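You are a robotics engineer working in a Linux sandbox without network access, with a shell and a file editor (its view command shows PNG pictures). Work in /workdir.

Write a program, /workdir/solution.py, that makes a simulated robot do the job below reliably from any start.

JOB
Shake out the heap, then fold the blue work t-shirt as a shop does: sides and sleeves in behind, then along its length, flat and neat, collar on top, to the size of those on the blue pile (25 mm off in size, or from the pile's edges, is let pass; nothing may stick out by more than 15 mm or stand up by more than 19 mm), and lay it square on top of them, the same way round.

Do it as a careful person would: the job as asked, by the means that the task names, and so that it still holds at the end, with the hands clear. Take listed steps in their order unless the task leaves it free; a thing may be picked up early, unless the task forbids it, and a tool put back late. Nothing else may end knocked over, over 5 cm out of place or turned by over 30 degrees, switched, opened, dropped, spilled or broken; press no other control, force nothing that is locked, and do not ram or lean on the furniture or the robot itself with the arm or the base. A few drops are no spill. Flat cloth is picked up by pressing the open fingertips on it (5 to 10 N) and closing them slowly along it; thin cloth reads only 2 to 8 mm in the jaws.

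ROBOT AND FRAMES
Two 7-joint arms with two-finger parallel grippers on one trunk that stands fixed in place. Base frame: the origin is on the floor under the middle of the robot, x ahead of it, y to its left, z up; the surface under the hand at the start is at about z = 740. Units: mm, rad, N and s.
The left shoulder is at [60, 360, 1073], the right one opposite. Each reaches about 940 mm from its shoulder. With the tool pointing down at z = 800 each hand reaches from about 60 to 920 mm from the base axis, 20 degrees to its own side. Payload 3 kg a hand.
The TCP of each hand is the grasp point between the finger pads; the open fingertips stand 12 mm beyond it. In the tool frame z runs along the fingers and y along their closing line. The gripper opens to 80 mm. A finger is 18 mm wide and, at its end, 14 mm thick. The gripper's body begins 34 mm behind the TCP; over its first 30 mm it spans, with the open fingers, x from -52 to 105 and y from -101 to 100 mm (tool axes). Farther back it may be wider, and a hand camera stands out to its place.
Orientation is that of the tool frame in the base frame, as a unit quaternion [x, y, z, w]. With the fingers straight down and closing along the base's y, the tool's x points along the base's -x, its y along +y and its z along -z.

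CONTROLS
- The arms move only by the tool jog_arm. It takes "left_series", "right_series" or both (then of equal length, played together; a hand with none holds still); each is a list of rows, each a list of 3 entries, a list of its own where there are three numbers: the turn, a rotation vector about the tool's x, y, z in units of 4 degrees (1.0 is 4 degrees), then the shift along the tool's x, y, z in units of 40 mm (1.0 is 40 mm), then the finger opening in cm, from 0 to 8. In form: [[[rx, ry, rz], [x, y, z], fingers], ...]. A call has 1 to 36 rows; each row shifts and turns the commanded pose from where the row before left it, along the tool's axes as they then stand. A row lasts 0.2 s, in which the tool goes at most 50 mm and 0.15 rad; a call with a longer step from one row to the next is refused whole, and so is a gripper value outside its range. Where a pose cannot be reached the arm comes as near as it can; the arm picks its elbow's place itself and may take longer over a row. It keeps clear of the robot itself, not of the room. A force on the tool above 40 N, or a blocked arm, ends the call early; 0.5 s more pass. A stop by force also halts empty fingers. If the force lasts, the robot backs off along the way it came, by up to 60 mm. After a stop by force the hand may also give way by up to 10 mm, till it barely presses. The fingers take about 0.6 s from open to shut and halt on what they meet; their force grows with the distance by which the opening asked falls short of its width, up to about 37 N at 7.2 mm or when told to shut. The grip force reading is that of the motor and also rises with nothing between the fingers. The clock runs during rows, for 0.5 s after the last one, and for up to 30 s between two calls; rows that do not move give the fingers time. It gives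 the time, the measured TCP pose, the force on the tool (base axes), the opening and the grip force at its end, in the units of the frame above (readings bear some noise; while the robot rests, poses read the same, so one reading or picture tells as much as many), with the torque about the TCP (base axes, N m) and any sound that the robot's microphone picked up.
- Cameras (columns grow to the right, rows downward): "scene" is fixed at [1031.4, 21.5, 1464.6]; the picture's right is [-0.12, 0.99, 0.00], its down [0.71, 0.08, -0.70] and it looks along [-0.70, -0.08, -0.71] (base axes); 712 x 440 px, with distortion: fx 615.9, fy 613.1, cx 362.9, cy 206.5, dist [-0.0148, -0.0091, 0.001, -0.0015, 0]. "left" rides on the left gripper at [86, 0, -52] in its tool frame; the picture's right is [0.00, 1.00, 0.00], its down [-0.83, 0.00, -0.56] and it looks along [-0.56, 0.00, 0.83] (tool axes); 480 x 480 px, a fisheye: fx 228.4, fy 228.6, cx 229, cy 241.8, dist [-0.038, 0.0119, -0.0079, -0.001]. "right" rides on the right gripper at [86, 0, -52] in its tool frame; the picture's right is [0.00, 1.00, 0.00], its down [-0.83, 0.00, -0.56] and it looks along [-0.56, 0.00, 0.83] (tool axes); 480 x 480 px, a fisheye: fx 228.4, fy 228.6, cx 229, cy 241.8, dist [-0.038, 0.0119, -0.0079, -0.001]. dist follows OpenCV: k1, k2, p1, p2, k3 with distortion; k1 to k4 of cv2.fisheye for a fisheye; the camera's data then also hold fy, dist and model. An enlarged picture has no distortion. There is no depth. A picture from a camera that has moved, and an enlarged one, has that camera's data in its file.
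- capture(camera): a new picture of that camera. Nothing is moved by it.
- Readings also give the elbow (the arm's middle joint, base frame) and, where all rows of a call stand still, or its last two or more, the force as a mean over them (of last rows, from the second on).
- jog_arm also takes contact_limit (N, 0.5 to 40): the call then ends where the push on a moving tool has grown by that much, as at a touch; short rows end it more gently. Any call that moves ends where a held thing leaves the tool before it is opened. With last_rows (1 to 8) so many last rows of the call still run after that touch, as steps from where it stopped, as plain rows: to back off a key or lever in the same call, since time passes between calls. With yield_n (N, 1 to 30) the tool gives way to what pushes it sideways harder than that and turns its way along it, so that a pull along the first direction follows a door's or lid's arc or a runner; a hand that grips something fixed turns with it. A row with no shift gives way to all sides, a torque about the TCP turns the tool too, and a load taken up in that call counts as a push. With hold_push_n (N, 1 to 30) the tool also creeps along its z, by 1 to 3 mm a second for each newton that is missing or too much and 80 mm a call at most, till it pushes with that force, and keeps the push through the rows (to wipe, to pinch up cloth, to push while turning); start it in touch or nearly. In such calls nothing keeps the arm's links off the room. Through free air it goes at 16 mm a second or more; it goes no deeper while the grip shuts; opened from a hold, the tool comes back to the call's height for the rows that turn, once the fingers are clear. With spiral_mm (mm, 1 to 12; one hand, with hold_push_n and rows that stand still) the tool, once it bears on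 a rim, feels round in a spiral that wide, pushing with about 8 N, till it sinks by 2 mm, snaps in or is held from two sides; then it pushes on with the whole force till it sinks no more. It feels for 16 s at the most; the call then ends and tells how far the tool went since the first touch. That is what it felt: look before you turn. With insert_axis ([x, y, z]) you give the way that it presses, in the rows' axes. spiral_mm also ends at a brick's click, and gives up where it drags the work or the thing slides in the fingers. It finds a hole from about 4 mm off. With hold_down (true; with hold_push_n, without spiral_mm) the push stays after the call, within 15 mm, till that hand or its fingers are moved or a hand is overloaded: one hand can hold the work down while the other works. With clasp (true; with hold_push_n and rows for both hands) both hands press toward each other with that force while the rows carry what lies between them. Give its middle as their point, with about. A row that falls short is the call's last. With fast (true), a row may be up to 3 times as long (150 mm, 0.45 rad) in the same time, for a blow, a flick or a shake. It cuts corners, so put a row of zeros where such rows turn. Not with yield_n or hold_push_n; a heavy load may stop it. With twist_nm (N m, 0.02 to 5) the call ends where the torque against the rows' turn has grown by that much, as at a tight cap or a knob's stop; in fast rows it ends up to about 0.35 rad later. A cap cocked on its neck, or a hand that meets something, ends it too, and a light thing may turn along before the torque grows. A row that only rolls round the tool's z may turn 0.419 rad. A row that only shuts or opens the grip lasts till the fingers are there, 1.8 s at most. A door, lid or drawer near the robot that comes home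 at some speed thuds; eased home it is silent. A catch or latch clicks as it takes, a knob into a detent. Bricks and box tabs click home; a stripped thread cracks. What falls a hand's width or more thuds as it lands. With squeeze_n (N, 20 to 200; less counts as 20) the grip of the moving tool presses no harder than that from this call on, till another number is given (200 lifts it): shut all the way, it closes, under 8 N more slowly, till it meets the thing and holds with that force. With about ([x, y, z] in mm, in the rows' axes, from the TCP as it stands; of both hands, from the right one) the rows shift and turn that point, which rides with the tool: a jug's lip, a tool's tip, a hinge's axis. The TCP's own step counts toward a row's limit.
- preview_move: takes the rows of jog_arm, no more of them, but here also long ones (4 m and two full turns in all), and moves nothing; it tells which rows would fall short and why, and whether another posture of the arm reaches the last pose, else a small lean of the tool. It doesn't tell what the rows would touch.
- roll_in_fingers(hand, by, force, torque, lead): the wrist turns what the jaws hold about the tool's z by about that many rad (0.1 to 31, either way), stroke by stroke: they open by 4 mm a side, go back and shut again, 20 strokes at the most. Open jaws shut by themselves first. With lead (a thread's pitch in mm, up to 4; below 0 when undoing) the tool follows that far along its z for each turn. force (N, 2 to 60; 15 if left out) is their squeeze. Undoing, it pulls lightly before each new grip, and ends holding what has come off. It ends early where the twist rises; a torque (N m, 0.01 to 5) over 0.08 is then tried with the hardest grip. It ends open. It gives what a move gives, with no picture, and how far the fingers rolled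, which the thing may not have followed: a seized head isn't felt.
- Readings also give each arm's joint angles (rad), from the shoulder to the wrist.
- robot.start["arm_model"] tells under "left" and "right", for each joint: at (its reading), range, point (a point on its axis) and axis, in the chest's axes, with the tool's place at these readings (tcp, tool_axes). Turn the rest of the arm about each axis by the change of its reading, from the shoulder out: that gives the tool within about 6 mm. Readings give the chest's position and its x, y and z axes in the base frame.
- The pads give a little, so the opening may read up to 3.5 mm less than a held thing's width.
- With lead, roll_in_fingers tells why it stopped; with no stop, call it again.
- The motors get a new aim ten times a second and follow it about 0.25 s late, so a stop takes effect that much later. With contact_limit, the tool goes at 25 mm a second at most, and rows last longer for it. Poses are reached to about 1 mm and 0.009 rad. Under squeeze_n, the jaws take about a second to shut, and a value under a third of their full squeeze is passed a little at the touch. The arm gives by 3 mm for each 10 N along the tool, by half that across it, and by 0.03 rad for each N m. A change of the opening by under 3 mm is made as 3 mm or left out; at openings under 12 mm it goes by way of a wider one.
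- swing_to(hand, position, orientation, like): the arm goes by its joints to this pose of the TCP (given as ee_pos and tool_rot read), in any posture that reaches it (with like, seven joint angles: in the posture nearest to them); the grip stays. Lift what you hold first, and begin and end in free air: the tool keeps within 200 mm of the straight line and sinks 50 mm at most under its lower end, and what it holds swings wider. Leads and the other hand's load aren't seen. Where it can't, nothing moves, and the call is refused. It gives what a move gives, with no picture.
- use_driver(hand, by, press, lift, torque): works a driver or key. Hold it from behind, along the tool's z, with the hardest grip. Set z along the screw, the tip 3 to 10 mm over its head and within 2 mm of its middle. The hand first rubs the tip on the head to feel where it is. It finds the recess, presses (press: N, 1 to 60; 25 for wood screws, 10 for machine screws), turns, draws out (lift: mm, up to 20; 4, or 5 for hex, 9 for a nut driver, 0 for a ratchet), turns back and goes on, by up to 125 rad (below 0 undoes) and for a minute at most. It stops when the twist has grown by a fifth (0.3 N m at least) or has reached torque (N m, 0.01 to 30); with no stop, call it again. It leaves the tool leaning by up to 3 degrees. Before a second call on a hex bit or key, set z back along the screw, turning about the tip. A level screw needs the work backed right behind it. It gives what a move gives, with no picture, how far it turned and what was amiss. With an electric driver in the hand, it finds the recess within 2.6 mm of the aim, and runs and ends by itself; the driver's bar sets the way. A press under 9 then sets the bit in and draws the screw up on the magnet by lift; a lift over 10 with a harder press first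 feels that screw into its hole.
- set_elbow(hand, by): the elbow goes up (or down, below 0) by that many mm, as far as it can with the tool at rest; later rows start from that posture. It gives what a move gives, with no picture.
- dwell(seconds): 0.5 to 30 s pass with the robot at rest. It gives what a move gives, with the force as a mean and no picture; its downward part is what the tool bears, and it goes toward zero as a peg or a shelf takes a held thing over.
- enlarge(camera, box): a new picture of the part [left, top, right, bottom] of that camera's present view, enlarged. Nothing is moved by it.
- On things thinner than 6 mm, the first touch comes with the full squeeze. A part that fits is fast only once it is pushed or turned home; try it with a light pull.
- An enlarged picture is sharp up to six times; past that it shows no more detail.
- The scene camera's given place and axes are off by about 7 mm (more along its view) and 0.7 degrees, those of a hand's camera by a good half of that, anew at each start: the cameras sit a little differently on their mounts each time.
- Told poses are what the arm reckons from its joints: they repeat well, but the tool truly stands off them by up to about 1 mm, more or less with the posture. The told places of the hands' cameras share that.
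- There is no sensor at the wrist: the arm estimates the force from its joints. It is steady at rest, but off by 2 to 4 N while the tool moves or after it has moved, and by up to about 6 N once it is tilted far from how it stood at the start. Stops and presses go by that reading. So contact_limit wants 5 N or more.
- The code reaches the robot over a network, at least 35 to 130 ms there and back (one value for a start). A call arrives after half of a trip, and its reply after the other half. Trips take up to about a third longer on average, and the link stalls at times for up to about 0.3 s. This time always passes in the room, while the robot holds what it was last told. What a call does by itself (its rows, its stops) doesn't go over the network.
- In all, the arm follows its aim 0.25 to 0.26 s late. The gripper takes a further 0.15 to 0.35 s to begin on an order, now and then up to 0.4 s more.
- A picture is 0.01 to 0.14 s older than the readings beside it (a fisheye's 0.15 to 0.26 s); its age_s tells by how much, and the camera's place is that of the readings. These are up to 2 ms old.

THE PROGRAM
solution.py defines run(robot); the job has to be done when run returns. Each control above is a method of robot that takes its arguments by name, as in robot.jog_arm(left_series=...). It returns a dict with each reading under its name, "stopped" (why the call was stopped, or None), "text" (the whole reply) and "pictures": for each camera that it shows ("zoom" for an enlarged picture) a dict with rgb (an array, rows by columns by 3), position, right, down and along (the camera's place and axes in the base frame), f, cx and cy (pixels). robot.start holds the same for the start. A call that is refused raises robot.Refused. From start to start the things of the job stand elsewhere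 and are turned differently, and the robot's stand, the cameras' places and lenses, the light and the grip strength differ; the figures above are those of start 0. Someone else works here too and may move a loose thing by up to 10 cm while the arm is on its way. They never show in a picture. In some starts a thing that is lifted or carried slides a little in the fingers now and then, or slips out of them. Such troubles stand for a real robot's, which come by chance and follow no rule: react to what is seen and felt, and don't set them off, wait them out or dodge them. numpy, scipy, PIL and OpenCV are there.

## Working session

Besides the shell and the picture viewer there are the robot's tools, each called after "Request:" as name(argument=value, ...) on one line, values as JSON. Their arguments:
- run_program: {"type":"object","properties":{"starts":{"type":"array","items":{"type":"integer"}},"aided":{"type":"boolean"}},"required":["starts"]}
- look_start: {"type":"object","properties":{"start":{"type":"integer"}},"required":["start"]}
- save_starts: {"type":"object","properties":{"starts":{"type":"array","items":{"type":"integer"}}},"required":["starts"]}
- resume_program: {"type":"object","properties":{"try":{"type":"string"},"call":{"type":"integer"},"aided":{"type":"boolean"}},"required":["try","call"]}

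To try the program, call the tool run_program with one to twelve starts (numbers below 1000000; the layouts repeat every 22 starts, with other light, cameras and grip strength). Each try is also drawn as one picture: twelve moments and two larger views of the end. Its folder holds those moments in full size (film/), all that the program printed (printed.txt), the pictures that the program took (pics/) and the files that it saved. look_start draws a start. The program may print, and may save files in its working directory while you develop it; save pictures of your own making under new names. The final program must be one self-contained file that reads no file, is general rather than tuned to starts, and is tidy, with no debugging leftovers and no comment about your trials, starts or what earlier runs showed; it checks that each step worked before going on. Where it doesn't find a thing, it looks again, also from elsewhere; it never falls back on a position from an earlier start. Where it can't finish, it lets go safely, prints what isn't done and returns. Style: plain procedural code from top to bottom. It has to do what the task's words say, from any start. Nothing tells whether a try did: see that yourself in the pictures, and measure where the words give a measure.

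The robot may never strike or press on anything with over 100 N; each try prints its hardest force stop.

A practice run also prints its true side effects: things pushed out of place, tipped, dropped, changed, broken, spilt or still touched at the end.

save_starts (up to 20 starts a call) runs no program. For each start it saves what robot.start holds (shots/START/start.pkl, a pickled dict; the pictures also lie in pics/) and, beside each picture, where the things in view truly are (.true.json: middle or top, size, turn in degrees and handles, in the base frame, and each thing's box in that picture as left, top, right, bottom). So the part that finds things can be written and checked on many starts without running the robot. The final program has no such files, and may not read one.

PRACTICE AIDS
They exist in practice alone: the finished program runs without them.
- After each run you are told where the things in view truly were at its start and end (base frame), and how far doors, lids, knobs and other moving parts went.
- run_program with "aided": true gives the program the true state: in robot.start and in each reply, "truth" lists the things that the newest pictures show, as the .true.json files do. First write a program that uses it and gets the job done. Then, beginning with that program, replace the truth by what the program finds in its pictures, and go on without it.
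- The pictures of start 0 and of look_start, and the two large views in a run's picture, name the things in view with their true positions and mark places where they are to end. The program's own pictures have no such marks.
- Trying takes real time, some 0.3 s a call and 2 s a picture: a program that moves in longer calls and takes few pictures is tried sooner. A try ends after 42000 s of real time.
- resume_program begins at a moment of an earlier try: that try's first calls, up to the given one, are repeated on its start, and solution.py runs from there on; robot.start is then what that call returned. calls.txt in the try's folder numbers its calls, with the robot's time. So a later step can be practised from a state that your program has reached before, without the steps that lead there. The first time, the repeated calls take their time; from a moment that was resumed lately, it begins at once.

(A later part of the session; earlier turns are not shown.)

Request:
run_program(starts=[0,1,2,3,4,5,6,7,8,9,10,11], aided=true)

```text
start 0: the program ran to its end; ended at 20 s after 18 calls; force stops 0; side effects: none; picture: runs/006_start0/film.png
truly, at the start (base frame, mm): blue work t-shirt middle [649.0, -9.0, 784.0], its own corners (two of the hem, then the upper outer ends) [[631.0, 84.0, 744.0], [669.0, -18.0, 742.0], [513.0, 58.0, 752.0], [702.0, 65.0, 741.0]], the middle of its top edge [628.0, -123.0, 744.0], 12% lying open
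truly, at the end (base frame, mm): blue work t-shirt middle [649.0, -9.0, 784.0], its own corners (two of the hem, then the upper outer ends) [[631.0, 84.0, 744.0], [669.0, -18.0, 742.0], [513.0, 58.0, 752.0], [702.0, 65.0, 741.0]], the middle of its top edge [628.0, -123.0, 744.0], 12% lying open; folded blue t-shirt middle [634.0, -700.0, 757.0], turned -85.0 degrees; shirt board middle [625.0, -709.0, 744.0], turned -84.0 degrees; folded blue t-shirt middle [619.0, -714.0, 777.0], turned -83.0 degrees
  off left [-16.  28.  -8.] 2.8
  off right [ 8. 41. -9.] 2.1
  off left [-106.  -31.   62.] 17.8
  off right [  58. -269.  -51.] 2.9
STOPPED stopped in row 7 (right hand): the force on the tool changed by as much as was asked; the commanded pose now lies on the row's line, as far along as the tool got
[touch] t=9.8 wall=8 l: p=[400, 299, 1152] F=[0.9, 0.9, 0.0] w=80.0 r: p=[553, -382, 752] F=[-0.7, -0.4, 0.6] w=80.0
     own [[631, 84, 744], [669, -18, 742], [513, 58, 752], [702, 65, 741]] neck [628.0, -123.0, 744.0] top 885.0 open 0.12 
stopped in row 7 (right hand): the force on the tool changed by as much as was asked; the commanded pose now lies on the row's line, as far along as the tool got
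[dwell] t=10.9 wall=9 l: p=[400, 299, 1152] F=[0.9, 0.9, 0.0] w=80.0 r: p=[553, -382, 752] F=[-0.7, -0.2, 0.7] w=80.0
     own [[631, 84, 744], [669, -18, 742], [513, 58, 752], [702, 65, 741]] neck [628.0, -123.0, 744.0] top 885.0 open 0.12 
[753] t=14.3 wall=11 l: p=[400, 298, 1152] F=[0.7, 1.3, 0.7] w=80.0 r: p=[550, -381, 753] F=[-0.9, 0.3, -0.7] w=80.0
     own [[631, 84, 744], [669, -18, 742], [513, 58, 752], [702, 65, 741]] neck [628.0, -123.0, 744.0] top 885.0 open 0.12 
[549.5, -380.8, 752.6]
[751] t=15.4 wall=12 l: p=[400, 299, 1152] F=[0.6, 1.3, 0.7] w=80.0 r: p=[550, -381, 752] F=[-1.6, -0.7, 3.1] w=80.0
     own [[631, 84, 744], [669, -18, 742], [513, 58, 752], [702, 65, 741]] neck [628.0, -123.0, 744.0] top 885.0 open 0.12 
[549.7, -380.7, 752.3]
[749] t=16.6 wall=13 l: p=[400, 299, 1152] F=[0.6, 1.3, 0.7] w=80.0 r: p=[550, -380, 752] F=[-3.7, -1.3, 8.9] w=80.0
     own [[631, 84, 744], [669, -18, 742], [513, 58, 752], [702, 65, 741]] neck [628.0, -123.0, 744.0] top 885.0 open 0.12 
[549.9, -380.5, 752.2]
[747] t=17.7 wall=14 l: p=[400, 299, 1152] F=[0.8, 1.2, 0.8] w=80.0 r: p=[550, -380, 752] F=[-4.9, -1.6, 14.8] w=80.0
     own [[631, 84, 744], [669, -18, 742], [513, 58, 752], [702, 65, 741]] neck [628.0, -123.0, 744.0] top 885.0 open 0.12 
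[550.2, -380.1, 752.3]
  off right [-1.  0. -6.] 0.5
[shut] t=20.2 wall=15 l: p=[400, 299, 1152] F=[-0.3, 1.4, 0.8] w=80.0 r: p=[549, -380, 794] F=[-2.3, -0.3, 0.4] w=0.0
     own [[631, 84, 744], [669, -18, 742], [513, 58, 752], [702, 65, 741]] neck [628.0, -123.0, 744.0] top 885.0 open 0.12

start 1: the program ran to its end; ended at 24 s after 18 calls; force stops 0; side effects: none; picture: runs/006_start1/film.png
truly, at the start (base frame, mm): blue work t-shirt middle [536.0, 62.0, 784.0], its own corners (two of the hem, then the upper outer ends) [[516.0, 155.0, 744.0], [557.0, 54.0, 742.0], [398.0, 125.0, 752.0], [588.0, 139.0, 741.0]], the middle of its top edge [519.0, -52.0, 744.0], 12% lying open
truly, at the end (base frame, mm): blue work t-shirt middle [536.0, 62.0, 784.0], its own corners (two of the hem, then the upper outer ends) [[516.0, 155.0, 744.0], [557.0, 54.0, 742.0], [398.0, 125.0, 752.0], [588.0, 139.0, 741.0]], the middle of its top edge [519.0, -52.0, 744.0], 12% lying open; folded blue t-shirt middle [490.0, -778.0, 757.0], turned -96.0 degrees; shirt board middle [480.0, -773.0, 744.0], turned -95.0 degrees; folded blue t-shirt middle [473.0, -777.0, 777.0], turned -94.0 degrees
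STOPPED stopped in row 8 (right hand): the force on the tool changed by as much as was asked; the commanded pose now lies on the row's line, as far along as the tool got
[touch] t=12.6 wall=10 l: p=[402, 300, 1151] F=[1.1, -0.4, -0.8] w=80.0 r: p=[549, -379, 752] F=[-0.2, -0.2, 0.7] w=80.0
     own [[516, 155, 744], [557, 54, 742], [398, 125, 752], [588, 139, 741]] neck [519.0, -52.0, 744.0] top 885.0 open 0.12 
stopped in row 8 (right hand): the force on the tool changed by as much as was asked; the commanded pose now lies on the row's line, as far along as the tool got
[dwell] t=13.7 wall=11 l: p=[402, 300, 1151] F=[1.1, -0.5, -0.8] w=80.0 r: p=[549, -379, 752] F=[-0.4, 0.3, 1.1] w=80.0
     own [[516, 155, 744], [557, 54, 742], [398, 125, 752], [588, 139, 741]] neck [519.0, -52.0, 744.0] top 885.0 open 0.12 
[753] t=17.3 wall=13 l: p=[402, 300, 1151] F=[1.1, -0.4, -1.3] w=80.0 r: p=[550, -380, 752] F=[0.6, -1.0, 0.8] w=80.0
     own [[516, 155, 744], [557, 54, 742], [398, 125, 752], [588, 139, 741]] neck [519.0, -52.0, 744.0] top 885.0 open 0.12 
[550.4, -380.3, 752.3]
[751] t=18.5 wall=14 l: p=[402, 300, 1151] F=[1.2, -0.3, -1.3] w=80.0 r: p=[550, -380, 752] F=[0.3, -0.7, 3.7] w=80.0
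     own [[516, 155, 744], [557, 54, 742], [398, 125, 752], [588, 139, 741]] neck [519.0, -52.0, 744.0] top 885.0 open 0.12 
[550.3, -380.2, 751.8]
[749] t=19.7 wall=15 l: p=[402, 300, 1151] F=[1.3, -0.3, -1.4] w=80.0 r: p=[551, -380, 752] F=[1.3, 0.0, 7.0] w=80.0
     own [[516, 155, 744], [557, 54, 742], [398, 125, 752], [588, 139, 741]] neck [519.0, -52.0, 744.0] top 885.0 open 0.12 
[550.6, -380.3, 751.8]
[747] t=20.9 wall=16 l: p=[402, 300, 1151] F=[1.2, -0.2, -1.4] w=80.0 r: p=[551, -381, 752] F=[-0.2, 0.3, 12.6] w=79.7
     own [[516, 155, 744], [557, 54, 742], [398, 125, 752], [588, 139, 741]] neck [519.0, -52.0, 744.0] top 885.0 open 0.12 
[550.8, -380.7, 751.8]
  off right [-1.  0. -6.] 0.4
[shut] t=23.6 wall=17 l: p=[402, 300, 1151] F=[2.1, 0.7, -0.6] w=80.0 r: p=[549, -380, 795] F=[-0.1, 0.2, 1.6] w=0.0
     own [[516, 155, 744], [557, 54, 742], [398, 125, 752], [588, 139, 741]] neck [519.0, -52.0, 744.0] top 885.0 open 0.12

start 2: the program ran to its end; ended at 22 s after 18 calls; force stops 1, the hardest at 40 N; side effects: none; picture: runs/006_start2/film.png
truly, at the start (base frame, mm): blue work t-shirt middle [613.0, 98.0, 784.0], its own corners (two of the hem, then the upper outer ends) [[568.0, 182.0, 744.0], [635.0, 96.0, 742.0], [463.0, 120.0, 752.0], [641.0, 185.0, 741.0]], the middle of its top edge [629.0, -17.0, 744.0], 12% lying open
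truly, at the end (base frame, mm): blue work t-shirt middle [613.0, 98.0, 784.0], its own corners (two of the hem, then the upper outer ends) [[568.0, 182.0, 744.0], [635.0, 96.0, 742.0], [463.0, 120.0, 752.0], [641.0, 185.0, 741.0]], the middle of its top edge [629.0, -17.0, 744.0], 12% lying open; folded blue t-shirt middle [581.0, -734.0, 757.0], turned -92.0 degrees; shirt board middle [571.0, -734.0, 744.0], turned -91.0 degrees; folded blue t-shirt middle [564.0, -738.0, 777.0], turned -90.0 degrees
  off left [-55. -37.  42.] 8.9
  off right [  30. -177.  -25.] 2.7
STOPPED stopped in row 8 (right hand): the force on the tool changed by as much as was asked; the commanded pose now lies on the row's line, as far along as the tool got
[touch] t=12.4 wall=11 l: p=[402, 301, 1150] F=[-0.6, 0.7, 0.1] w=79.9 r: p=[550, -378, 753] F=[-0.6, -1.9, 2.2] w=79.9
     own [[568, 182, 744], [635, 96, 742], [463, 120, 752], [641, 185, 741]] neck [629.0, -17.0, 744.0] top 884.0 open 0.12 
stopped in row 8 (right hand): the force on the tool changed by as much as was asked; the commanded pose now lies on the row's line, as far along as the tool got
[dwell] t=13.4 wall=12 l: p=[402, 301, 1150] F=[-0.6, 0.7, 0.0] w=79.9 r: p=[550, -378, 753] F=[0.0, -1.7, 1.5] w=79.9
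     own [[568, 182, 744], [635, 96, 742], [463, 120, 752], [641, 185, 741]] neck [629.0, -17.0, 744.0] top 884.0 open 0.12 
[753] t=16.1 wall=14 l: p=[402, 301, 1150] F=[0.2, 0.9, -0.1] w=79.9 r: p=[549, -379, 753] F=[1.1, -1.4, 1.1] w=79.9
     own [[568, 182, 744], [635, 96, 742], [463, 120, 752], [641, 185, 741]] neck [629.0, -17.0, 744.0] top 884.0 open 0.12 
[549.0, -379.4, 753.1]
[751] t=17.3 wall=15 l: p=[402, 301, 1150] F=[0.4, 0.6, 0.4] w=79.9 r: p=[549, -380, 753] F=[-1.2, -3.1, 5.9] w=79.9
     own [[568, 182, 744], [635, 96, 742], [463, 120, 752], [641, 185, 741]] neck [629.0, -17.0, 744.0] top 884.0 open 0.12 
[549.3, -379.7, 752.7]
[749] t=18.5 wall=16 l: p=[402, 301, 1150] F=[0.5, 0.6, 0.3] w=79.9 r: p=[550, -379, 753] F=[-3.1, -1.4, 10.9] w=79.7
     own [[568, 182, 744], [635, 96, 742], [463, 120, 752], [641, 185, 741]] neck [629.0, -17.0, 744.0] top 884.0 open 0.12 
[550.0, -379.4, 752.6]
[747] t=19.7 wall=18 l: p=[402, 301, 1150] F=[0.4, 0.6, 0.4] w=79.9 r: p=[550, -380, 753] F=[-1.2, -1.2, 12.9] w=79.7
     own [[568, 182, 744], [635, 96, 742], [463, 120, 752], [641, 185, 741]] neck [629.0, -17.0, 744.0] top 884.0 open 0.12 
[550.4, -379.8, 752.6]
  off right [-1.  0. -6.] 0.2
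[shut] t=22.1 wall=19 l: p=[402, 301, 1150] F=[-0.1, 0.7, 0.1] w=79.9 r: p=[549, -380, 794] F=[0.9, -1.2, -0.2] w=0.0
     own [[568, 182, 744], [635, 96, 742], [463, 120, 752], [641, 185, 741]] neck [629.0, -17.0, 744.0] top 884.0 open 0.12

start 3: the program ran to its end; ended at 20 s after 18 calls; force stops 0; side effects: none; picture: runs/006_start3/film.png
truly, at the start (base frame, mm): blue work t-shirt middle [585.0, 31.0, 784.0], its own corners (two of the hem, then the upper outer ends) [[567.0, 124.0, 744.0], [605.0, 22.0, 742.0], [449.0, 98.0, 752.0], [638.0, 105.0, 741.0]], the middle of its top edge [564.0, -83.0, 744.0], 12% lying open
truly, at the end (base frame, mm): blue work t-shirt middle [585.0, 31.0, 784.0], its own corners (two of the hem, then the upper outer ends) [[567.0, 124.0, 744.0], [605.0, 22.0, 742.0], [449.0, 98.0, 752.0], [638.0, 105.0, 741.0]], the middle of its top edge [564.0, -83.0, 744.0], 12% lying open; folded blue t-shirt middle [526.0, -726.0, 757.0], turned -94.0 degrees; shirt board middle [516.0, -724.0, 744.0], turned -93.0 degrees; folded blue t-shirt middle [509.0, -727.0, 777.0], turned -92.0 degrees
  off left [-50. -33.  38.] 8.3
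  off right [  30. -175.  -25.] 2.5
STOPPED stopped in row 8 (right hand): the force on the tool changed by as much as was asked; the commanded pose now lies on the row's line, as far along as the tool got
[touch] t=10.5 wall=10 l: p=[401, 300, 1149] F=[0.0, 0.9, -1.2] w=80.0 r: p=[550, -379, 752] F=[0.9, 2.1, 0.8] w=80.0
     own [[567, 124, 744], [605, 22, 742], [449, 98, 752], [638, 105, 741]] neck [564.0, -83.0, 744.0] top 885.0 open 0.12 
stopped in row 8 (right hand): the force on the tool changed by as much as was asked; the commanded pose now lies on the row's line, as far along as the tool got
[dwell] t=11.6 wall=11 l: p=[401, 300, 1149] F=[0.0, 1.1, -1.3] w=80.0 r: p=[550, -378, 752] F=[1.5, 2.5, 1.5] w=80.0
     own [[567, 124, 744], [605, 22, 742], [449, 98, 752], [638, 105, 741]] neck [564.0, -83.0, 744.0] top 885.0 open 0.12 
[753] t=14.3 wall=13 l: p=[401, 300, 1149] F=[-0.7, 0.2, -1.4] w=80.0 r: p=[550, -380, 752] F=[-0.6, 1.4, 0.0] w=80.0
     own [[567, 124, 744], [605, 22, 742], [449, 98, 752], [638, 105, 741]] neck [564.0, -83.0, 744.0] top 885.0 open 0.12 
[550.2, -379.8, 752.2]
[751] t=15.4 wall=14 l: p=[401, 300, 1149] F=[-0.7, 0.2, -1.4] w=80.0 r: p=[550, -380, 752] F=[-0.9, 1.9, 2.8] w=80.0
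     own [[567, 124, 744], [605, 22, 742], [449, 98, 752], [638, 105, 741]] neck [564.0, -83.0, 744.0] top 885.0 open 0.12 
[550.3, -379.8, 751.8]
[749] t=16.6 wall=15 l: p=[401, 300, 1149] F=[-0.6, 0.2, -1.4] w=80.0 r: p=[550, -380, 752] F=[-2.6, 2.0, 8.2] w=80.0
     own [[567, 124, 744], [605, 22, 742], [449, 98, 752], [638, 105, 741]] neck [564.0, -83.0, 744.0] top 885.0 open 0.12 
[550.3, -379.8, 751.8]
[747] t=17.8 wall=16 l: p=[401, 300, 1149] F=[-0.7, 0.2, -1.3] w=80.0 r: p=[550, -380, 752] F=[-4.4, 1.9, 13.1] w=80.0
     own [[567, 124, 744], [605, 22, 742], [449, 98, 752], [638, 105, 741]] neck [564.0, -83.0, 744.0] top 885.0 open 0.12 
[550.4, -379.8, 751.8]
  off right [-0. -0. -5.] 0.2
[shut] t=20.3 wall=17 l: p=[401, 300, 1149] F=[-0.4, 0.1, -1.0] w=80.0 r: p=[550, -380, 795] F=[-0.2, 0.7, -0.4] w=0.0
     own [[567, 124, 744], [605, 22, 742], [449, 98, 752], [638, 105, 741]] neck [564.0, -83.0, 744.0] top 885.0 open 0.12

start 4: the program ran to its end; ended at 20 s after 18 calls; force stops 0; side effects: none; picture: runs/006_start4/film.png
truly, at the start (base frame, mm): blue work t-shirt middle [607.0, -131.0, 784.0], its own corners (two of the hem, then the upper outer ends) [[598.0, -37.0, 744.0], [627.0, -142.0, 742.0], [478.0, -53.0, 752.0], [667.0, -62.0, 741.0]], the middle of its top edge [577.0, -243.0, 744.0], 12% lying open
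truly, at the end (base frame, mm): blue work t-shirt middle [607.0, -131.0, 784.0], its own corners (two of the hem, then the upper outer ends) [[598.0, -37.0, 744.0], [627.0, -142.0, 742.0], [478.0, -53.0, 752.0], [667.0, -62.0, 741.0]], the middle of its top edge [577.0, -243.0, 744.0], 12% lying open
  off left [-24.  57. -11.] 3.6
  off right [ -6.  38. -13.] 2.5
  off left [-113.   -2.   58.] 18.6
  off right [  48. -273.  -55.] 2.1
STOPPED stopped in row 8 (right hand): the force on the tool changed by as much as was asked; the commanded pose now lies on the row's line, as far along as the tool got
[touch] t=9.7 wall=9 l: p=[401, 300, 1150] F=[0.1, 0.6, 0.4] w=80.0 r: p=[550, -382, 752] F=[-1.2, 0.6, 2.9] w=80.0
     own [[598, -37, 744], [627, -142, 742], [478, -53, 752], [667, -62, 741]] neck [577.0, -243.0, 744.0] top 885.0 open 0.12 
stopped in row 8 (right hand): the force on the tool changed by as much as was asked; the commanded pose now lies on the row's line, as far along as the tool got
[dwell] t=10.7 wall=9 l: p=[401, 300, 1150] F=[0.1, 0.6, 0.4] w=80.0 r: p=[550, -382, 752] F=[-0.1, 0.8, 0.5] w=80.0
     own [[598, -37, 744], [627, -142, 742], [478, -53, 752], [667, -62, 741]] neck [577.0, -243.0, 744.0] top 885.0 open 0.12 
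[753] t=14.3 wall=12 l: p=[401, 300, 1150] F=[-0.3, 0.1, -0.7] w=80.0 r: p=[550, -379, 753] F=[-0.7, -0.6, -0.7] w=80.0
     own [[598, -37, 744], [627, -142, 742], [478, -53, 752], [667, -62, 741]] neck [577.0, -243.0, 744.0] top 885.0 open 0.12 
[549.9, -378.8, 753.1]
[751] t=15.5 wall=12 l: p=[401, 300, 1150] F=[-0.2, 0.1, -0.8] w=80.0 r: p=[550, -379, 752] F=[-0.5, -1.2, 2.0] w=80.0
     own [[598, -37, 744], [627, -142, 742], [478, -53, 752], [667, -62, 741]] neck [577.0, -243.0, 744.0] top 885.0 open 0.12 
[550.3, -379.1, 752.2]
[749] t=16.6 wall=13 l: p=[401, 300, 1150] F=[-0.1, 0.1, -0.7] w=80.0 r: p=[550, -379, 752] F=[-2.8, -0.6, 6.9] w=79.8
     own [[598, -37, 744], [627, -142, 742], [478, -53, 752], [667, -62, 741]] neck [577.0, -243.0, 744.0] top 885.0 open 0.12 
[550.5, -379.1, 752.2]
[747] t=17.8 wall=14 l: p=[401, 300, 1150] F=[0.0, 0.1, -0.8] w=80.0 r: p=[551, -379, 752] F=[-2.5, -0.5, 13.1] w=79.8
     own [[598, -37, 744], [627, -142, 742], [478, -53, 752], [667, -62, 741]] neck [577.0, -243.0, 744.0] top 885.0 open 0.12 
[550.8, -378.9, 752.2]
  off right [-1. -1. -6.] 0.4
[shut] t=20.1 wall=16 l: p=[401, 300, 1150] F=[0.2, -0.4, -0.4] w=80.0 r: p=[549, -381, 795] F=[0.4, 0.3, -0.2] w=0.0
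     own [[598, -37, 744], [627, -142, 742], [478, -53, 752], [667, -62, 741]] neck [577.0, -243.0, 744.0] top 885.0 open 0.12

start 5: the program ran to its end; ended at 23 s after 18 calls; force stops 1, the hardest at 40 N; side effects: none; picture: runs/006_start5/film.png
truly, at the start (base frame, mm): blue work t-shirt middle [496.0, 8.0, 784.0], its own corners (two of the hem, then the upper outer ends) [[475.0, 101.0, 744.0], [517.0, 0.0, 742.0], [358.0, 71.0, 752.0], [547.0, 84.0, 741.0]], the middle of its top edge [479.0, -106.0, 744.0], 12% lying open
truly, at the end (base frame, mm): blue work t-shirt middle [496.0, 8.0, 784.0], its own corners (two of the hem, then the upper outer ends) [[475.0, 101.0, 744.0], [517.0, 0.0, 742.0], [358.0, 71.0, 752.0], [547.0, 84.0, 741.0]], the middle of its top edge [479.0, -106.0, 744.0], 12% lying open; folded blue t-shirt middle [482.0, -658.0, 757.0], turned -91.0 degrees; shirt board middle [472.0, -660.0, 744.0], turned -90.0 degrees; folded blue t-shirt middle [465.0, -664.0, 777.0], turned -88.0 degrees
STOPPED stopped in row 8 (right hand): the force on the tool changed by as much as was asked; the commanded pose now lies on the row's line, as far along as the tool got
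[touch] t=12.7 wall=10 l: p=[400, 299, 1149] F=[1.2, -0.3, 0.0] w=79.9 r: p=[550, -380, 752] F=[-2.8, 0.4, 2.2] w=79.9
     own [[475, 101, 744], [517, 0, 742], [358, 71, 752], [547, 84, 741]] neck [479.0, -106.0, 744.0] top 885.0 open 0.12 
stopped in row 8 (right hand): the force on the tool changed by as much as was asked; the commanded pose now lies on the row's line, as far along as the tool got
[dwell] t=13.8 wall=11 l: p=[400, 299, 1149] F=[1.1, -0.3, 0.1] w=79.9 r: p=[550, -380, 752] F=[-1.5, 0.4, -0.6] w=79.9
     own [[475, 101, 744], [517, 0, 742], [358, 71, 752], [547, 84, 741]] neck [479.0, -106.0, 744.0] top 885.0 open 0.12 
[753] t=16.8 wall=13 l: p=[400, 299, 1149] F=[1.5, -0.2, -0.9] w=79.9 r: p=[549, -380, 752] F=[-2.6, 0.7, -0.2] w=79.9
     own [[475, 101, 744], [517, 0, 742], [358, 71, 752], [547, 84, 741]] neck [479.0, -106.0, 744.0] top 885.0 open 0.12 
[548.6, -379.6, 752.4]
[751] t=18.0 wall=14 l: p=[400, 299, 1149] F=[0.6, -0.2, -0.8] w=79.9 r: p=[549, -380, 752] F=[-3.3, 0.4, 3.6] w=79.9
     own [[475, 101, 744], [517, 0, 742], [358, 71, 752], [547, 84, 741]] neck [479.0, -106.0, 744.0] top 885.0 open 0.12 
[548.9, -379.8, 752.3]
[749] t=19.3 wall=15 l: p=[399, 299, 1149] F=[0.6, -0.3, -0.8] w=79.9 r: p=[549, -380, 752] F=[-6.0, 0.1, 9.5] w=79.9
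     own [[475, 101, 744], [517, 0, 742], [358, 71, 752], [547, 84, 741]] neck [479.0, -106.0, 744.0] top 885.0 open 0.12 
[548.8, -379.8, 752.3]
[747] t=20.5 wall=15 l: p=[399, 299, 1149] F=[0.6, -0.2, -0.8] w=79.9 r: p=[549, -380, 752] F=[-8.1, 0.0, 14.6] w=79.9
     own [[475, 101, 744], [517, 0, 742], [358, 71, 752], [547, 84, 741]] neck [479.0, -106.0, 744.0] top 885.0 open 0.12 
[548.8, -379.8, 752.3]
  off right [ 0.  0. -6.] 0.3
[shut] t=23.0 wall=17 l: p=[400, 299, 1149] F=[0.4, 1.0, -0.7] w=79.9 r: p=[550, -380, 794] F=[-1.0, 0.9, 0.6] w=0.0
     own [[475, 101, 744], [517, 0, 742], [358, 71, 752], [547, 84, 741]] neck [479.0, -106.0, 744.0] top 885.0 open 0.12

start 6: the program ran to its end; ended at 19 s after 18 calls; force stops 0; side effects: none; picture: runs/006_start6/film.png
truly, at the start (base frame, mm): blue work t-shirt middle [607.0, -18.0, 784.0], its own corners (two of the hem, then the upper outer ends) [[615.0, 77.0, 744.0], [624.0, -32.0, 742.0], [494.0, 84.0, 752.0], [678.0, 39.0, 741.0]], the middle of its top edge [556.0, -122.0, 744.0], 12% lying open
truly, at the end (base frame, mm): blue work t-shirt middle [607.0, -18.0, 784.0], its own corners (two of the hem, then the upper outer ends) [[615.0, 77.0, 744.0], [624.0, -32.0, 742.0], [494.0, 84.0, 752.0], [678.0, 39.0, 741.0]], the middle of its top edge [556.0, -122.0, 744.0], 12% lying open; folded blue t-shirt middle [566.0, -781.0, 757.0], turned -91.0 degrees; shirt board middle [555.0, -783.0, 744.0], turned -90.0 degrees; folded blue t-shirt middle [548.0, -787.0, 777.0], turned -88.0 degrees
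  off left [-3.  4. -1.] 0.4
  off left [-93. -54.  68.] 15.1
  off right [  52. -307.  -44.] 4.2
STOPPED stopped in row 8 (right hand): the force on the tool changed by as much as was asked; the commanded pose now lies on the row's line, as far along as the tool got
[touch] t=9.8 wall=9 l: p=[400, 300, 1149] F=[-0.1, -0.3, 0.8] w=80.0 r: p=[550, -380, 752] F=[-1.1, 0.7, 1.9] w=80.0
     own [[615, 77, 744], [624, -32, 742], [494, 84, 752], [678, 39, 741]] neck [556.0, -122.0, 744.0] top 885.0 open 0.12 
stopped in row 8 (right hand): the force on the tool changed by as much as was asked; the commanded pose now lies on the row's line, as far along as the tool got
[dwell] t=10.8 wall=9 l: p=[400, 300, 1149] F=[0.0, -0.3, 0.7] w=80.0 r: p=[550, -380, 752] F=[-1.0, 0.8, 1.7] w=80.0
     own [[615, 77, 744], [624, -32, 742], [494, 84, 752], [678, 39, 741]] neck [556.0, -122.0, 744.0] top 885.0 open 0.12 
[753] t=13.4 wall=11 l: p=[400, 300, 1149] F=[-0.4, -0.1, 0.2] w=80.0 r: p=[550, -380, 753] F=[0.5, -0.7, 0.8] w=80.0
     own [[615, 77, 744], [624, -32, 742], [494, 84, 752], [678, 39, 741]] neck [556.0, -122.0, 744.0] top 885.0 open 0.12 
[549.6, -379.8, 752.8]
[751] t=14.5 wall=12 l: p=[400, 300, 1149] F=[-0.3, -0.1, 0.2] w=80.0 r: p=[550, -380, 752] F=[0.6, -0.4, 3.1] w=80.0
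     own [[615, 77, 744], [624, -32, 742], [494, 84, 752], [678, 39, 741]] neck [556.0, -122.0, 744.0] top 885.0 open 0.12 
[549.8, -379.5, 752.3]
[749] t=15.7 wall=12 l: p=[400, 300, 1149] F=[-0.3, -0.1, 0.2] w=80.0 r: p=[550, -380, 752] F=[-1.5, -0.4, 8.7] w=79.9
     own [[615, 77, 744], [624, -32, 742], [494, 84, 752], [678, 39, 741]] neck [556.0, -122.0, 744.0] top 885.0 open 0.12 
[549.8, -379.5, 752.3]
[747] t=16.8 wall=13 l: p=[399, 300, 1149] F=[-0.3, -0.1, 0.2] w=80.0 r: p=[550, -380, 752] F=[-3.5, -0.7, 13.8] w=79.9
     own [[615, 77, 744], [624, -32, 742], [494, 84, 752], [678, 39, 741]] neck [556.0, -122.0, 744.0] top 885.0 open 0.12 
[549.8, -379.5, 752.3]
  off right [ 0.  0. -5.] 0.5
[shut] t=19.3 wall=15 l: p=[400, 300, 1149] F=[-0.5, 0.0, 0.8] w=80.0 r: p=[550, -380, 795] F=[0.1, 0.3, 0.3] w=0.0
     own [[615, 77, 744], [624, -32, 742], [494, 84, 752], [678, 39, 741]] neck [556.0, -122.0, 744.0] top 885.0 open 0.12

start 7: the program ran to its end; ended at 19 s after 18 calls; force stops 1, the hardest at 40 N; side effects: none; picture: runs/006_start7/film.png
truly, at the start (base frame, mm): blue work t-shirt middle [611.0, 59.0, 784.0], its own corners (two of the hem, then the upper outer ends) [[607.0, 154.0, 744.0], [630.0, 47.0, 742.0], [486.0, 144.0, 752.0], [674.0, 124.0, 741.0]], the middle of its top edge [574.0, -51.0, 744.0], 12% lying open
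truly, at the end (base frame, mm): blue work t-shirt middle [611.0, 59.0, 784.0], its own corners (two of the hem, then the upper outer ends) [[607.0, 154.0, 744.0], [630.0, 47.0, 742.0], [486.0, 144.0, 752.0], [674.0, 124.0, 741.0]], the middle of its top edge [574.0, -51.0, 744.0], 12% lying open; folded blue t-shirt middle [581.0, -690.0, 757.0], turned -94.0 degrees; shirt board middle [571.0, -688.0, 744.0], turned -93.0 degrees; folded blue t-shirt middle [565.0, -692.0, 777.0], turned -92.0 degrees
  off left [-64. -44.  49.] 10.8
  off right [  38. -218.  -32.] 3.2
STOPPED stopped in row 8 (right hand): the force on the tool changed by as much as was asked; the commanded pose now lies on the row's line, as far along as the tool got
[touch] t=9.6 wall=9 l: p=[400, 301, 1151] F=[-0.1, 1.4, 1.6] w=80.1 r: p=[550, -380, 753] F=[-0.1, -0.1, -0.4] w=80.1
     own [[607, 154, 744], [630, 47, 742], [486, 144, 752], [674, 124, 741]] neck [574.0, -51.0, 744.0] top 885.0 open 0.12 
stopped in row 8 (right hand): the force on the tool changed by as much as was asked; the commanded pose now lies on the row's line, as far along as the tool got
[dwell] t=10.6 wall=9 l: p=[400, 301, 1151] F=[-0.1, 1.4, 1.5] w=80.1 r: p=[550, -380, 753] F=[-0.1, 0.0, -0.3] w=80.1
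     own [[607, 154, 744], [630, 47, 742], [486, 144, 752], [674, 124, 741]] neck [574.0, -51.0, 744.0] top 885.0 open 0.12 
[753] t=13.2 wall=11 l: p=[400, 302, 1151] F=[0.0, 1.4, 1.6] w=80.1 r: p=[549, -380, 753] F=[1.0, 0.9, 0.5] w=80.1
     own [[607, 154, 744], [630, 47, 742], [486, 144, 752], [674, 124, 741]] neck [574.0, -51.0, 744.0] top 885.0 open 0.12 
[549.3, -379.8, 752.6]
[751] t=14.3 wall=12 l: p=[400, 302, 1151] F=[-0.2, 1.2, 1.7] w=80.1 r: p=[550, -380, 752] F=[0.0, 0.3, 6.3] w=79.9
     own [[607, 154, 744], [630, 47, 742], [486, 144, 752], [674, 124, 741]] neck [574.0, -51.0, 744.0] top 885.0 open 0.12 
[549.6, -380.1, 752.5]
[749] t=15.5 wall=13 l: p=[400, 302, 1151] F=[-0.2, 1.3, 1.7] w=80.1 r: p=[550, -380, 752] F=[-0.3, 0.6, 11.9] w=79.9
     own [[607, 154, 744], [630, 47, 742], [486, 144, 752], [674, 124, 741]] neck [574.0, -51.0, 744.0] top 885.0 open 0.12 
[549.8, -380.1, 752.5]
[747] t=16.7 wall=14 l: p=[400, 302, 1151] F=[-0.2, 1.3, 1.7] w=80.1 r: p=[550, -380, 752] F=[-0.8, 0.8, 14.1] w=79.9
     own [[607, 154, 744], [630, 47, 742], [486, 144, 752], [674, 124, 741]] neck [574.0, -51.0, 744.0] top 885.0 open 0.12 
[549.8, -380.1, 752.5]
  off right [-1.  0. -6.] 0.4
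[shut] t=19.2 wall=15 l: p=[400, 301, 1151] F=[-0.4, 1.5, 1.2] w=80.1 r: p=[549, -380, 794] F=[0.5, -1.5, 1.3] w=0.0
     own [[607, 154, 744], [630, 47, 742], [486, 144, 752], [674, 124, 741]] neck [574.0, -51.0, 744.0] top 885.0 open 0.12

start 8: the program ran to its end; ended at 22 s after 18 calls; force stops 0; side effects: none; picture: runs/006_start8/film.png
truly, at the start (base frame, mm): blue work t-shirt middle [673.0, 89.0, 784.0], its own corners (two of the hem, then the upper outer ends) [[627.0, 173.0, 744.0], [695.0, 87.0, 742.0], [523.0, 111.0, 752.0], [701.0, 176.0, 741.0]], the middle of its top edge [689.0, -25.0, 744.0], 12% lying open
truly, at the end (base frame, mm): blue work t-shirt middle [673.0, 89.0, 784.0], its own corners (two of the hem, then the upper outer ends) [[627.0, 173.0, 744.0], [695.0, 87.0, 742.0], [523.0, 111.0, 752.0], [701.0, 176.0, 741.0]], the middle of its top edge [689.0, -25.0, 744.0], 12% lying open; folded blue t-shirt middle [640.0, -617.0, 757.0], turned -99.0 degrees; folded blue t-shirt middle [624.0, -615.0, 777.0], turned -97.0 degrees; shirt board middle [631.0, -612.0, 744.0], turned -98.0 degrees
  off left [-14.  14.  -1.] 1.4
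  off left [-104.  -45.   67.] 15.9
  off right [  51. -306.  -44.] 4.3
STOPPED stopped in row 8 (right hand): the force on the tool changed by as much as was asked; the commanded pose now lies on the row's line, as far along as the tool got
[touch] t=11.5 wall=11 l: p=[401, 299, 1151] F=[1.2, -0.4, -0.6] w=79.9 r: p=[550, -381, 753] F=[0.3, -0.3, -0.7] w=79.9
     own [[627, 173, 744], [695, 87, 742], [523, 111, 752], [701, 176, 741]] neck [689.0, -25.0, 744.0] top 885.0 open 0.12 
stopped in row 8 (right hand): the force on the tool changed by as much as was asked; the commanded pose now lies on the row's line, as far along as the tool got
[dwell] t=12.6 wall=13 l: p=[401, 299, 1151] F=[1.1, -0.3, -0.5] w=79.9 r: p=[550, -381, 753] F=[0.1, -0.3, -0.3] w=79.9
     own [[627, 173, 744], [695, 87, 742], [523, 111, 752], [701, 176, 741]] neck [689.0, -25.0, 744.0] top 885.0 open 0.12 
[753] t=15.4 wall=16 l: p=[401, 299, 1151] F=[1.0, -0.1, -0.3] w=79.9 r: p=[550, -380, 753] F=[0.6, 1.4, -1.0] w=79.9
     own [[627, 173, 744], [695, 87, 742], [523, 111, 752], [701, 176, 741]] neck [689.0, -25.0, 744.0] top 885.0 open 0.12 
[550.2, -380.4, 752.6]
[751] t=16.6 wall=18 l: p=[401, 299, 1151] F=[0.9, -0.2, -0.4] w=79.9 r: p=[550, -380, 752] F=[0.4, 1.5, 2.4] w=79.9
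     own [[627, 173, 744], [695, 87, 742], [523, 111, 752], [701, 176, 741]] neck [689.0, -25.0, 744.0] top 885.0 open 0.12 
[550.5, -380.4, 752.3]
[749] t=17.8 wall=20 l: p=[401, 299, 1151] F=[0.9, -0.2, -0.4] w=79.9 r: p=[551, -380, 752] F=[-1.4, 0.9, 6.8] w=79.7
     own [[627, 173, 744], [695, 87, 742], [523, 111, 752], [701, 176, 741]] neck [689.0, -25.0, 744.0] top 885.0 open 0.12 
[550.9, -380.5, 752.4]
[747] t=19.0 wall=22 l: p=[400, 300, 1151] F=[0.9, -0.3, -0.3] w=79.9 r: p=[551, -380, 752] F=[-1.8, 3.0, 13.1] w=79.7
     own [[627, 173, 744], [695, 87, 742], [523, 111, 752], [701, 176, 741]] neck [689.0, -25.0, 744.0] top 885.0 open 0.12 
[551.0, -379.7, 752.3]
  off right [-1. -0. -6.] 0.5
[shut] t=21.7 wall=24 l: p=[401, 299, 1151] F=[-0.3, 0.3, -0.2] w=79.9 r: p=[549, -381, 794] F=[-0.3, 1.0, -1.0] w=0.0
     own [[627, 173, 744], [695, 87, 742], [523, 111, 752], [701, 176, 741]] neck [689.0, -25.0, 744.0] top 885.0 open 0.12

start 9: the program ran to its end; ended at 23 s after 18 calls; force stops 0; side effects: none; picture: runs/006_start9/film.png
truly, at the start (base frame, mm): blue work t-shirt middle [555.0, 3.0, 784.0], its own corners (two of the hem, then the upper outer ends) [[566.0, 97.0, 744.0], [571.0, -12.0, 742.0], [445.0, 108.0, 752.0], [628.0, 57.0, 741.0]], the middle of its top edge [501.0, -100.0, 744.0], 12% lying open
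truly, at the end (base frame, mm): blue work t-shirt middle [555.0, 3.0, 784.0], its own corners (two of the hem, then the upper outer ends) [[566.0, 97.0, 744.0], [571.0, -12.0, 742.0], [445.0, 108.0, 752.0], [628.0, 57.0, 741.0]], the middle of its top edge [501.0, -100.0, 744.0], 12% lying open; folded blue t-shirt middle [569.0, -728.0, 757.0], turned -90.0 degrees; shirt board middle [560.0, -731.0, 744.0], turned -89.0 degrees; folded blue t-shirt middle [553.0, -735.0, 777.0], turned -87.0 degrees
  off left [-34. -22.  25.] 5.5
  off right [ 16. -88. -14.] 1.5
STOPPED stopped in row 8 (right hand): the force on the tool changed by as much as was asked; the commanded pose now lies on the row's line, as far along as the tool got
[touch] t=11.7 wall=11 l: p=[400, 300, 1149] F=[-1.6, -0.3, 0.1] w=80.1 r: p=[551, -380, 752] F=[-0.8, -0.5, 1.5] w=80.1
     own [[566, 97, 744], [571, -12, 742], [445, 108, 752], [628, 57, 741]] neck [501.0, -100.0, 744.0] top 885.0 open 0.12 
stopped in row 8 (right hand): the force on the tool changed by as much as was asked; the commanded pose now lies on the row's line, as far along as the tool got
[dwell] t=12.8 wall=12 l: p=[400, 300, 1149] F=[-1.6, -0.4, 0.3] w=80.1 r: p=[551, -380, 752] F=[-0.9, -0.5, 1.6] w=80.1
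     own [[566, 97, 744], [571, -12, 742], [445, 108, 752], [628, 57, 741]] neck [501.0, -100.0, 744.0] top 885.0 open 0.12 
[753] t=16.3 wall=14 l: p=[400, 300, 1149] F=[-2.1, -2.4, 1.4] w=80.1 r: p=[549, -380, 752] F=[1.0, 0.2, 1.0] w=80.1
     own [[566, 97, 744], [571, -12, 742], [445, 108, 752], [628, 57, 741]] neck [501.0, -100.0, 744.0] top 885.0 open 0.12 
[549.4, -379.7, 752.5]
[751] t=17.4 wall=15 l: p=[400, 300, 1149] F=[-2.2, -2.1, 1.3] w=80.1 r: p=[550, -380, 752] F=[1.0, 0.0, 3.0] w=80.1
     own [[566, 97, 744], [571, -12, 742], [445, 108, 752], [628, 57, 741]] neck [501.0, -100.0, 744.0] top 885.0 open 0.12 
[549.7, -379.6, 752.3]
[749] t=18.6 wall=17 l: p=[400, 300, 1149] F=[-2.1, -2.2, 1.4] w=80.1 r: p=[550, -380, 752] F=[-0.2, 0.6, 8.4] w=79.7
     own [[566, 97, 744], [571, -12, 742], [445, 108, 752], [628, 57, 741]] neck [501.0, -100.0, 744.0] top 885.0 open 0.12 
[549.9, -379.6, 752.3]
[747] t=19.8 wall=18 l: p=[400, 300, 1149] F=[-2.3, -2.3, 1.2] w=80.1 r: p=[550, -380, 752] F=[-1.1, 0.5, 11.8] w=79.7
     own [[566, 97, 744], [571, -12, 742], [445, 108, 752], [628, 57, 741]] neck [501.0, -100.0, 744.0] top 885.0 open 0.12 
[550.3, -379.5, 752.3]
  off right [-1. -0. -5.] 0.3
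[shut] t=22.5 wall=19 l: p=[400, 300, 1149] F=[-2.0, -1.2, 0.8] w=80.1 r: p=[549, -381, 794] F=[0.4, 0.4, 0.9] w=0.0
     own [[566, 97, 744], [571, -12, 742], [445, 108, 752], [628, 57, 741]] neck [501.0, -100.0, 744.0] top 885.0 open 0.12

start 10: the program ran to its end; ended at 21 s after 18 calls; force stops 0; side effects: none; picture: runs/006_start10/film.png
truly, at the start (base frame, mm): blue work t-shirt middle [624.0, 22.0, 784.0], its own corners (two of the hem, then the upper outer ends) [[612.0, 117.0, 744.0], [644.0, 12.0, 742.0], [493.0, 98.0, 752.0], [682.0, 93.0, 741.0]], the middle of its top edge [597.0, -90.0, 744.0], 12% lying open
truly, at the end (base frame, mm): blue work t-shirt middle [624.0, 22.0, 784.0], its own corners (two of the hem, then the upper outer ends) [[612.0, 117.0, 744.0], [644.0, 12.0, 742.0], [493.0, 98.0, 752.0], [682.0, 93.0, 741.0]], the middle of its top edge [597.0, -90.0, 744.0], 12% lying open; folded blue t-shirt middle [588.0, -745.0, 757.0], turned -90.0 degrees; shirt board middle [578.0, -748.0, 744.0], turned -89.0 degrees; folded blue t-shirt middle [572.0, -752.0, 777.0], turned -88.0 degrees
  off left [-92. -57.  68.] 15.2
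  off right [  52. -306.  -44.] 4.5
STOPPED stopped in row 8 (right hand): the force on the tool changed by as much as was asked; the commanded pose now lies on the row's line, as far along as the tool got
[touch] t=10.0 wall=10 l: p=[401, 299, 1151] F=[0.1, -0.2, 0.0] w=79.9 r: p=[551, -380, 752] F=[-0.4, -0.1, 0.4] w=79.9
     own [[612, 117, 744], [644, 12, 742], [493, 98, 752], [682, 93, 741]] neck [597.0, -90.0, 744.0] top 885.0 open 0.12 
stopped in row 8 (right hand): the force on the tool changed by as much as was asked; the commanded pose now lies on the row's line, as far along as the tool got
[dwell] t=11.0 wall=11 l: p=[401, 299, 1151] F=[0.2, -0.2, 0.1] w=79.9 r: p=[551, -380, 753] F=[-0.3, 0.0, 0.6] w=79.9
     own [[612, 117, 744], [644, 12, 742], [493, 98, 752], [682, 93, 741]] neck [597.0, -90.0, 744.0] top 885.0 open 0.12 
[753] t=14.6 wall=13 l: p=[401, 298, 1151] F=[0.9, -1.1, 0.4] w=79.9 r: p=[550, -378, 753] F=[-0.1, 0.0, -0.4] w=79.9
     own [[612, 117, 744], [644, 12, 742], [493, 98, 752], [682, 93, 741]] neck [597.0, -90.0, 744.0] top 885.0 open 0.12 
[549.9, -378.0, 752.8]
[751] t=15.7 wall=14 l: p=[401, 299, 1151] F=[0.8, -0.8, 0.3] w=79.9 r: p=[550, -378, 752] F=[-1.0, -0.1, 2.8] w=79.9
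     own [[612, 117, 744], [644, 12, 742], [493, 98, 752], [682, 93, 741]] neck [597.0, -90.0, 744.0] top 885.0 open 0.12 
[550.0, -378.1, 752.5]
[749] t=16.9 wall=15 l: p=[401, 299, 1151] F=[0.8, -0.8, 0.4] w=79.9 r: p=[550, -378, 752] F=[-2.0, 0.5, 6.6] w=79.9
     own [[612, 117, 744], [644, 12, 742], [493, 98, 752], [682, 93, 741]] neck [597.0, -90.0, 744.0] top 885.0 open 0.12 
[550.2, -378.0, 752.5]
[747] t=18.0 wall=16 l: p=[401, 299, 1151] F=[1.1, -0.8, 0.3] w=79.9 r: p=[550, -378, 752] F=[-3.9, 0.4, 11.8] w=79.9
     own [[612, 117, 744], [644, 12, 742], [493, 98, 752], [682, 93, 741]] neck [597.0, -90.0, 744.0] top 885.0 open 0.12 
[550.2, -378.0, 752.5]
  off right [-0. -0. -5.] 0.3
[shut] t=20.5 wall=18 l: p=[401, 299, 1151] F=[0.4, -0.6, 0.6] w=79.9 r: p=[550, -380, 795] F=[-0.8, -0.2, -0.1] w=0.0
     own [[612, 117, 744], [644, 12, 742], [493, 98, 752], [682, 93, 741]] neck [597.0, -90.0, 744.0] top 885.0 open 0.12

start 11: the program ran to its end; ended at 22 s after 18 calls; force stops 1, the hardest at 40 N; side effects: none; picture: runs/006_start11/film.png
truly, at the start (base frame, mm): blue work t-shirt middle [519.0, -59.0, 784.0], its own corners (two of the hem, then the upper outer ends) [[538.0, 34.0, 744.0], [534.0, -75.0, 742.0], [418.0, 54.0, 752.0], [596.0, -10.0, 741.0]], the middle of its top edge [457.0, -157.0, 744.0], 12% lying open
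truly, at the end (base frame, mm): blue work t-shirt middle [519.0, -59.0, 784.0], its own corners (two of the hem, then the upper outer ends) [[538.0, 34.0, 744.0], [534.0, -75.0, 742.0], [418.0, 54.0, 752.0], [596.0, -10.0, 741.0]], the middle of its top edge [457.0, -157.0, 744.0], 12% lying open; folded blue t-shirt middle [539.0, -776.0, 757.0], turned -89.0 degrees; shirt board middle [530.0, -780.0, 744.0], turned -87.0 degrees; folded blue t-shirt middle [523.0, -785.0, 777.0], turned -86.0 degrees
  off left [-27. -17.  20.] 4.7
  off right [ 14. -88. -14.] 1.1
STOPPED stopped in row 8 (right hand): the force on the tool changed by as much as was asked; the commanded pose now lies on the row's line, as far along as the tool got
[touch] t=12.1 wall=11 l: p=[402, 300, 1152] F=[-1.9, 0.2, -0.6] w=80.0 r: p=[549, -380, 752] F=[-1.7, -0.5, 2.6] w=80.0
     own [[538, 34, 744], [534, -75, 742], [418, 54, 752], [596, -10, 741]] neck [457.0, -157.0, 744.0] top 885.0 open 0.12 
stopped in row 8 (right hand): the force on the tool changed by as much as was asked; the commanded pose now lies on the row's line, as far along as the tool got
[dwell] t=13.2 wall=12 l: p=[402, 300, 1152] F=[-1.8, 0.3, -0.6] w=80.0 r: p=[549, -380, 752] F=[-0.6, -0.4, 0.7] w=80.0
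     own [[538, 34, 744], [534, -75, 742], [418, 54, 752], [596, -10, 741]] neck [457.0, -157.0, 744.0] top 885.0 open 0.12 
[753] t=15.7 wall=14 l: p=[402, 300, 1152] F=[-1.3, 1.0, -0.6] w=80.0 r: p=[549, -380, 752] F=[1.0, -1.1, -1.6] w=80.0
     own [[538, 34, 744], [534, -75, 742], [418, 54, 752], [596, -10, 741]] neck [457.0, -157.0, 744.0] top 885.0 open 0.12 
[549.0, -379.8, 752.4]
[751] t=16.9 wall=15 l: p=[402, 300, 1152] F=[-1.7, 0.8, -0.9] w=80.0 r: p=[549, -380, 752] F=[0.5, -0.7, 2.9] w=79.8
     own [[538, 34, 744], [534, -75, 742], [418, 54, 752], [596, -10, 741]] neck [457.0, -157.0, 744.0] top 885.0 open 0.12 
[549.4, -379.9, 752.2]
[749] t=18.0 wall=16 l: p=[402, 300, 1152] F=[-1.6, 0.9, -0.9] w=80.0 r: p=[550, -380, 752] F=[-1.2, 0.1, 8.7] w=79.8
     own [[538, 34, 744], [534, -75, 742], [418, 54, 752], [596, -10, 741]] neck [457.0, -157.0, 744.0] top 885.0 open 0.12 
[550.2, -380.0, 752.1]
[747] t=19.1 wall=17 l: p=[402, 300, 1152] F=[-1.7, 0.9, -0.9] w=80.0 r: p=[550, -380, 752] F=[-1.0, -1.5, 13.0] w=79.8
     own [[538, 34, 744], [534, -75, 742], [418, 54, 752], [596, -10, 741]] neck [457.0, -157.0, 744.0] top 885.0 open 0.12 
[550.2, -379.9, 752.1]
  off right [-2.  0. -6.] 0.2
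[shut] t=21.6 wall=19 l: p=[402, 300, 1152] F=[-0.8, 0.3, 0.0] w=80.0 r: p=[549, -380, 794] F=[0.9, 1.1, -1.5] w=0.0
     own [[538, 34, 744], [534, -75, 742], [418, 54, 752], [596, -10, 741]] neck [457.0, -157.0, 744.0] top 885.0 open 0.12
```

```bash
cd /workdir; ls -l --time-style=full-iso runs/006_start*/solution.py runs/006_start*/printed.txt | awk '{print $7,$9}' | sed 's/\.[0-9]* / /' | paste - - ; cat runs/006_start5/calls.txt | tr '\n' ';'; ls runs/006_start5 runs/006_start5/pics | tr '\n' ' '; echo;  cat runs/006_start1/calls.txt | tr '\n' ';'
```

```text
06:35:06 runs/006_start0/printed.txt	06:34:50 runs/006_start0/solution.py
06:35:08 runs/006_start1/printed.txt	06:34:50 runs/006_start1/solution.py
06:34:48 runs/006_start10/printed.txt	06:34:30 runs/006_start10/solution.py
06:34:51 runs/006_start11/printed.txt	06:34:31 runs/006_start11/solution.py
06:34:51 runs/006_start2/printed.txt	06:34:31 runs/006_start2/solution.py
06:34:47 runs/006_start3/printed.txt	06:34:29 runs/006_start3/solution.py
06:35:04 runs/006_start4/printed.txt	06:34:47 runs/006_start4/solution.py
06:35:07 runs/006_start5/printed.txt	06:34:49 runs/006_start5/solution.py
06:35:06 runs/006_start6/printed.txt	06:34:50 runs/006_start6/solution.py
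06:35:06 runs/006_start7/printed.txt	06:34:50 runs/006_start7/solution.py
06:34:56 runs/006_start8/printed.txt	06:34:31 runs/006_start8/solution.py
06:34:51 runs/006_start9/printed.txt	06:34:31 runs/006_start9/solution.py
1 3.8 s jog_arm;2 3.9 s capture;3 4.1 s capture;4 4.3 s enlarge;5 7.4 s jog_arm;6 7.5 s capture;7 7.6 s capture;8 10.4 s jog_arm;9 12.7 s jog_arm;10 13.8 s dwell;11 14.8 s jog_arm;12 15.6 s jog_arm;13 16.8 s jog_arm;14 18.0 s jog_arm;15 19.3 s jog_arm;16 20.5 s jog_arm;17 21.6 s jog_arm;18 23.0 s jog_arm;runs/006_start5: calls.txt film film.png pics printed.txt solution.py survey.pkl  runs/006_start5/pics: 000_left.json 000_left.png 000_right.json 000_right.png 000_scene.json 000_scene.png 002_left.json 002_left.png 003_right.json 003_right.png 004_zoom.json 004_zoom.png 007_left.json 007_left.png 008_right.json 008_right.png 
1 3.4 s jog_arm;2 3.5 s capture;3 3.6 s capture;4 3.7 s enlarge;5 6.7 s jog_arm;6 6.8 s capture;7 6.9 s capture;8 10.5 s jog_arm;9 12.6 s jog_arm;10 13.7 s dwell;11 15.3 s jog_arm;12 16.1 s jog_arm;13 17.3 s jog_arm;14 18.5 s jog_arm;15 19.7 s jog_arm;16 20.9 s jog_arm;17 22.0 s jog_arm;18 23.6 s jog_arm;
```

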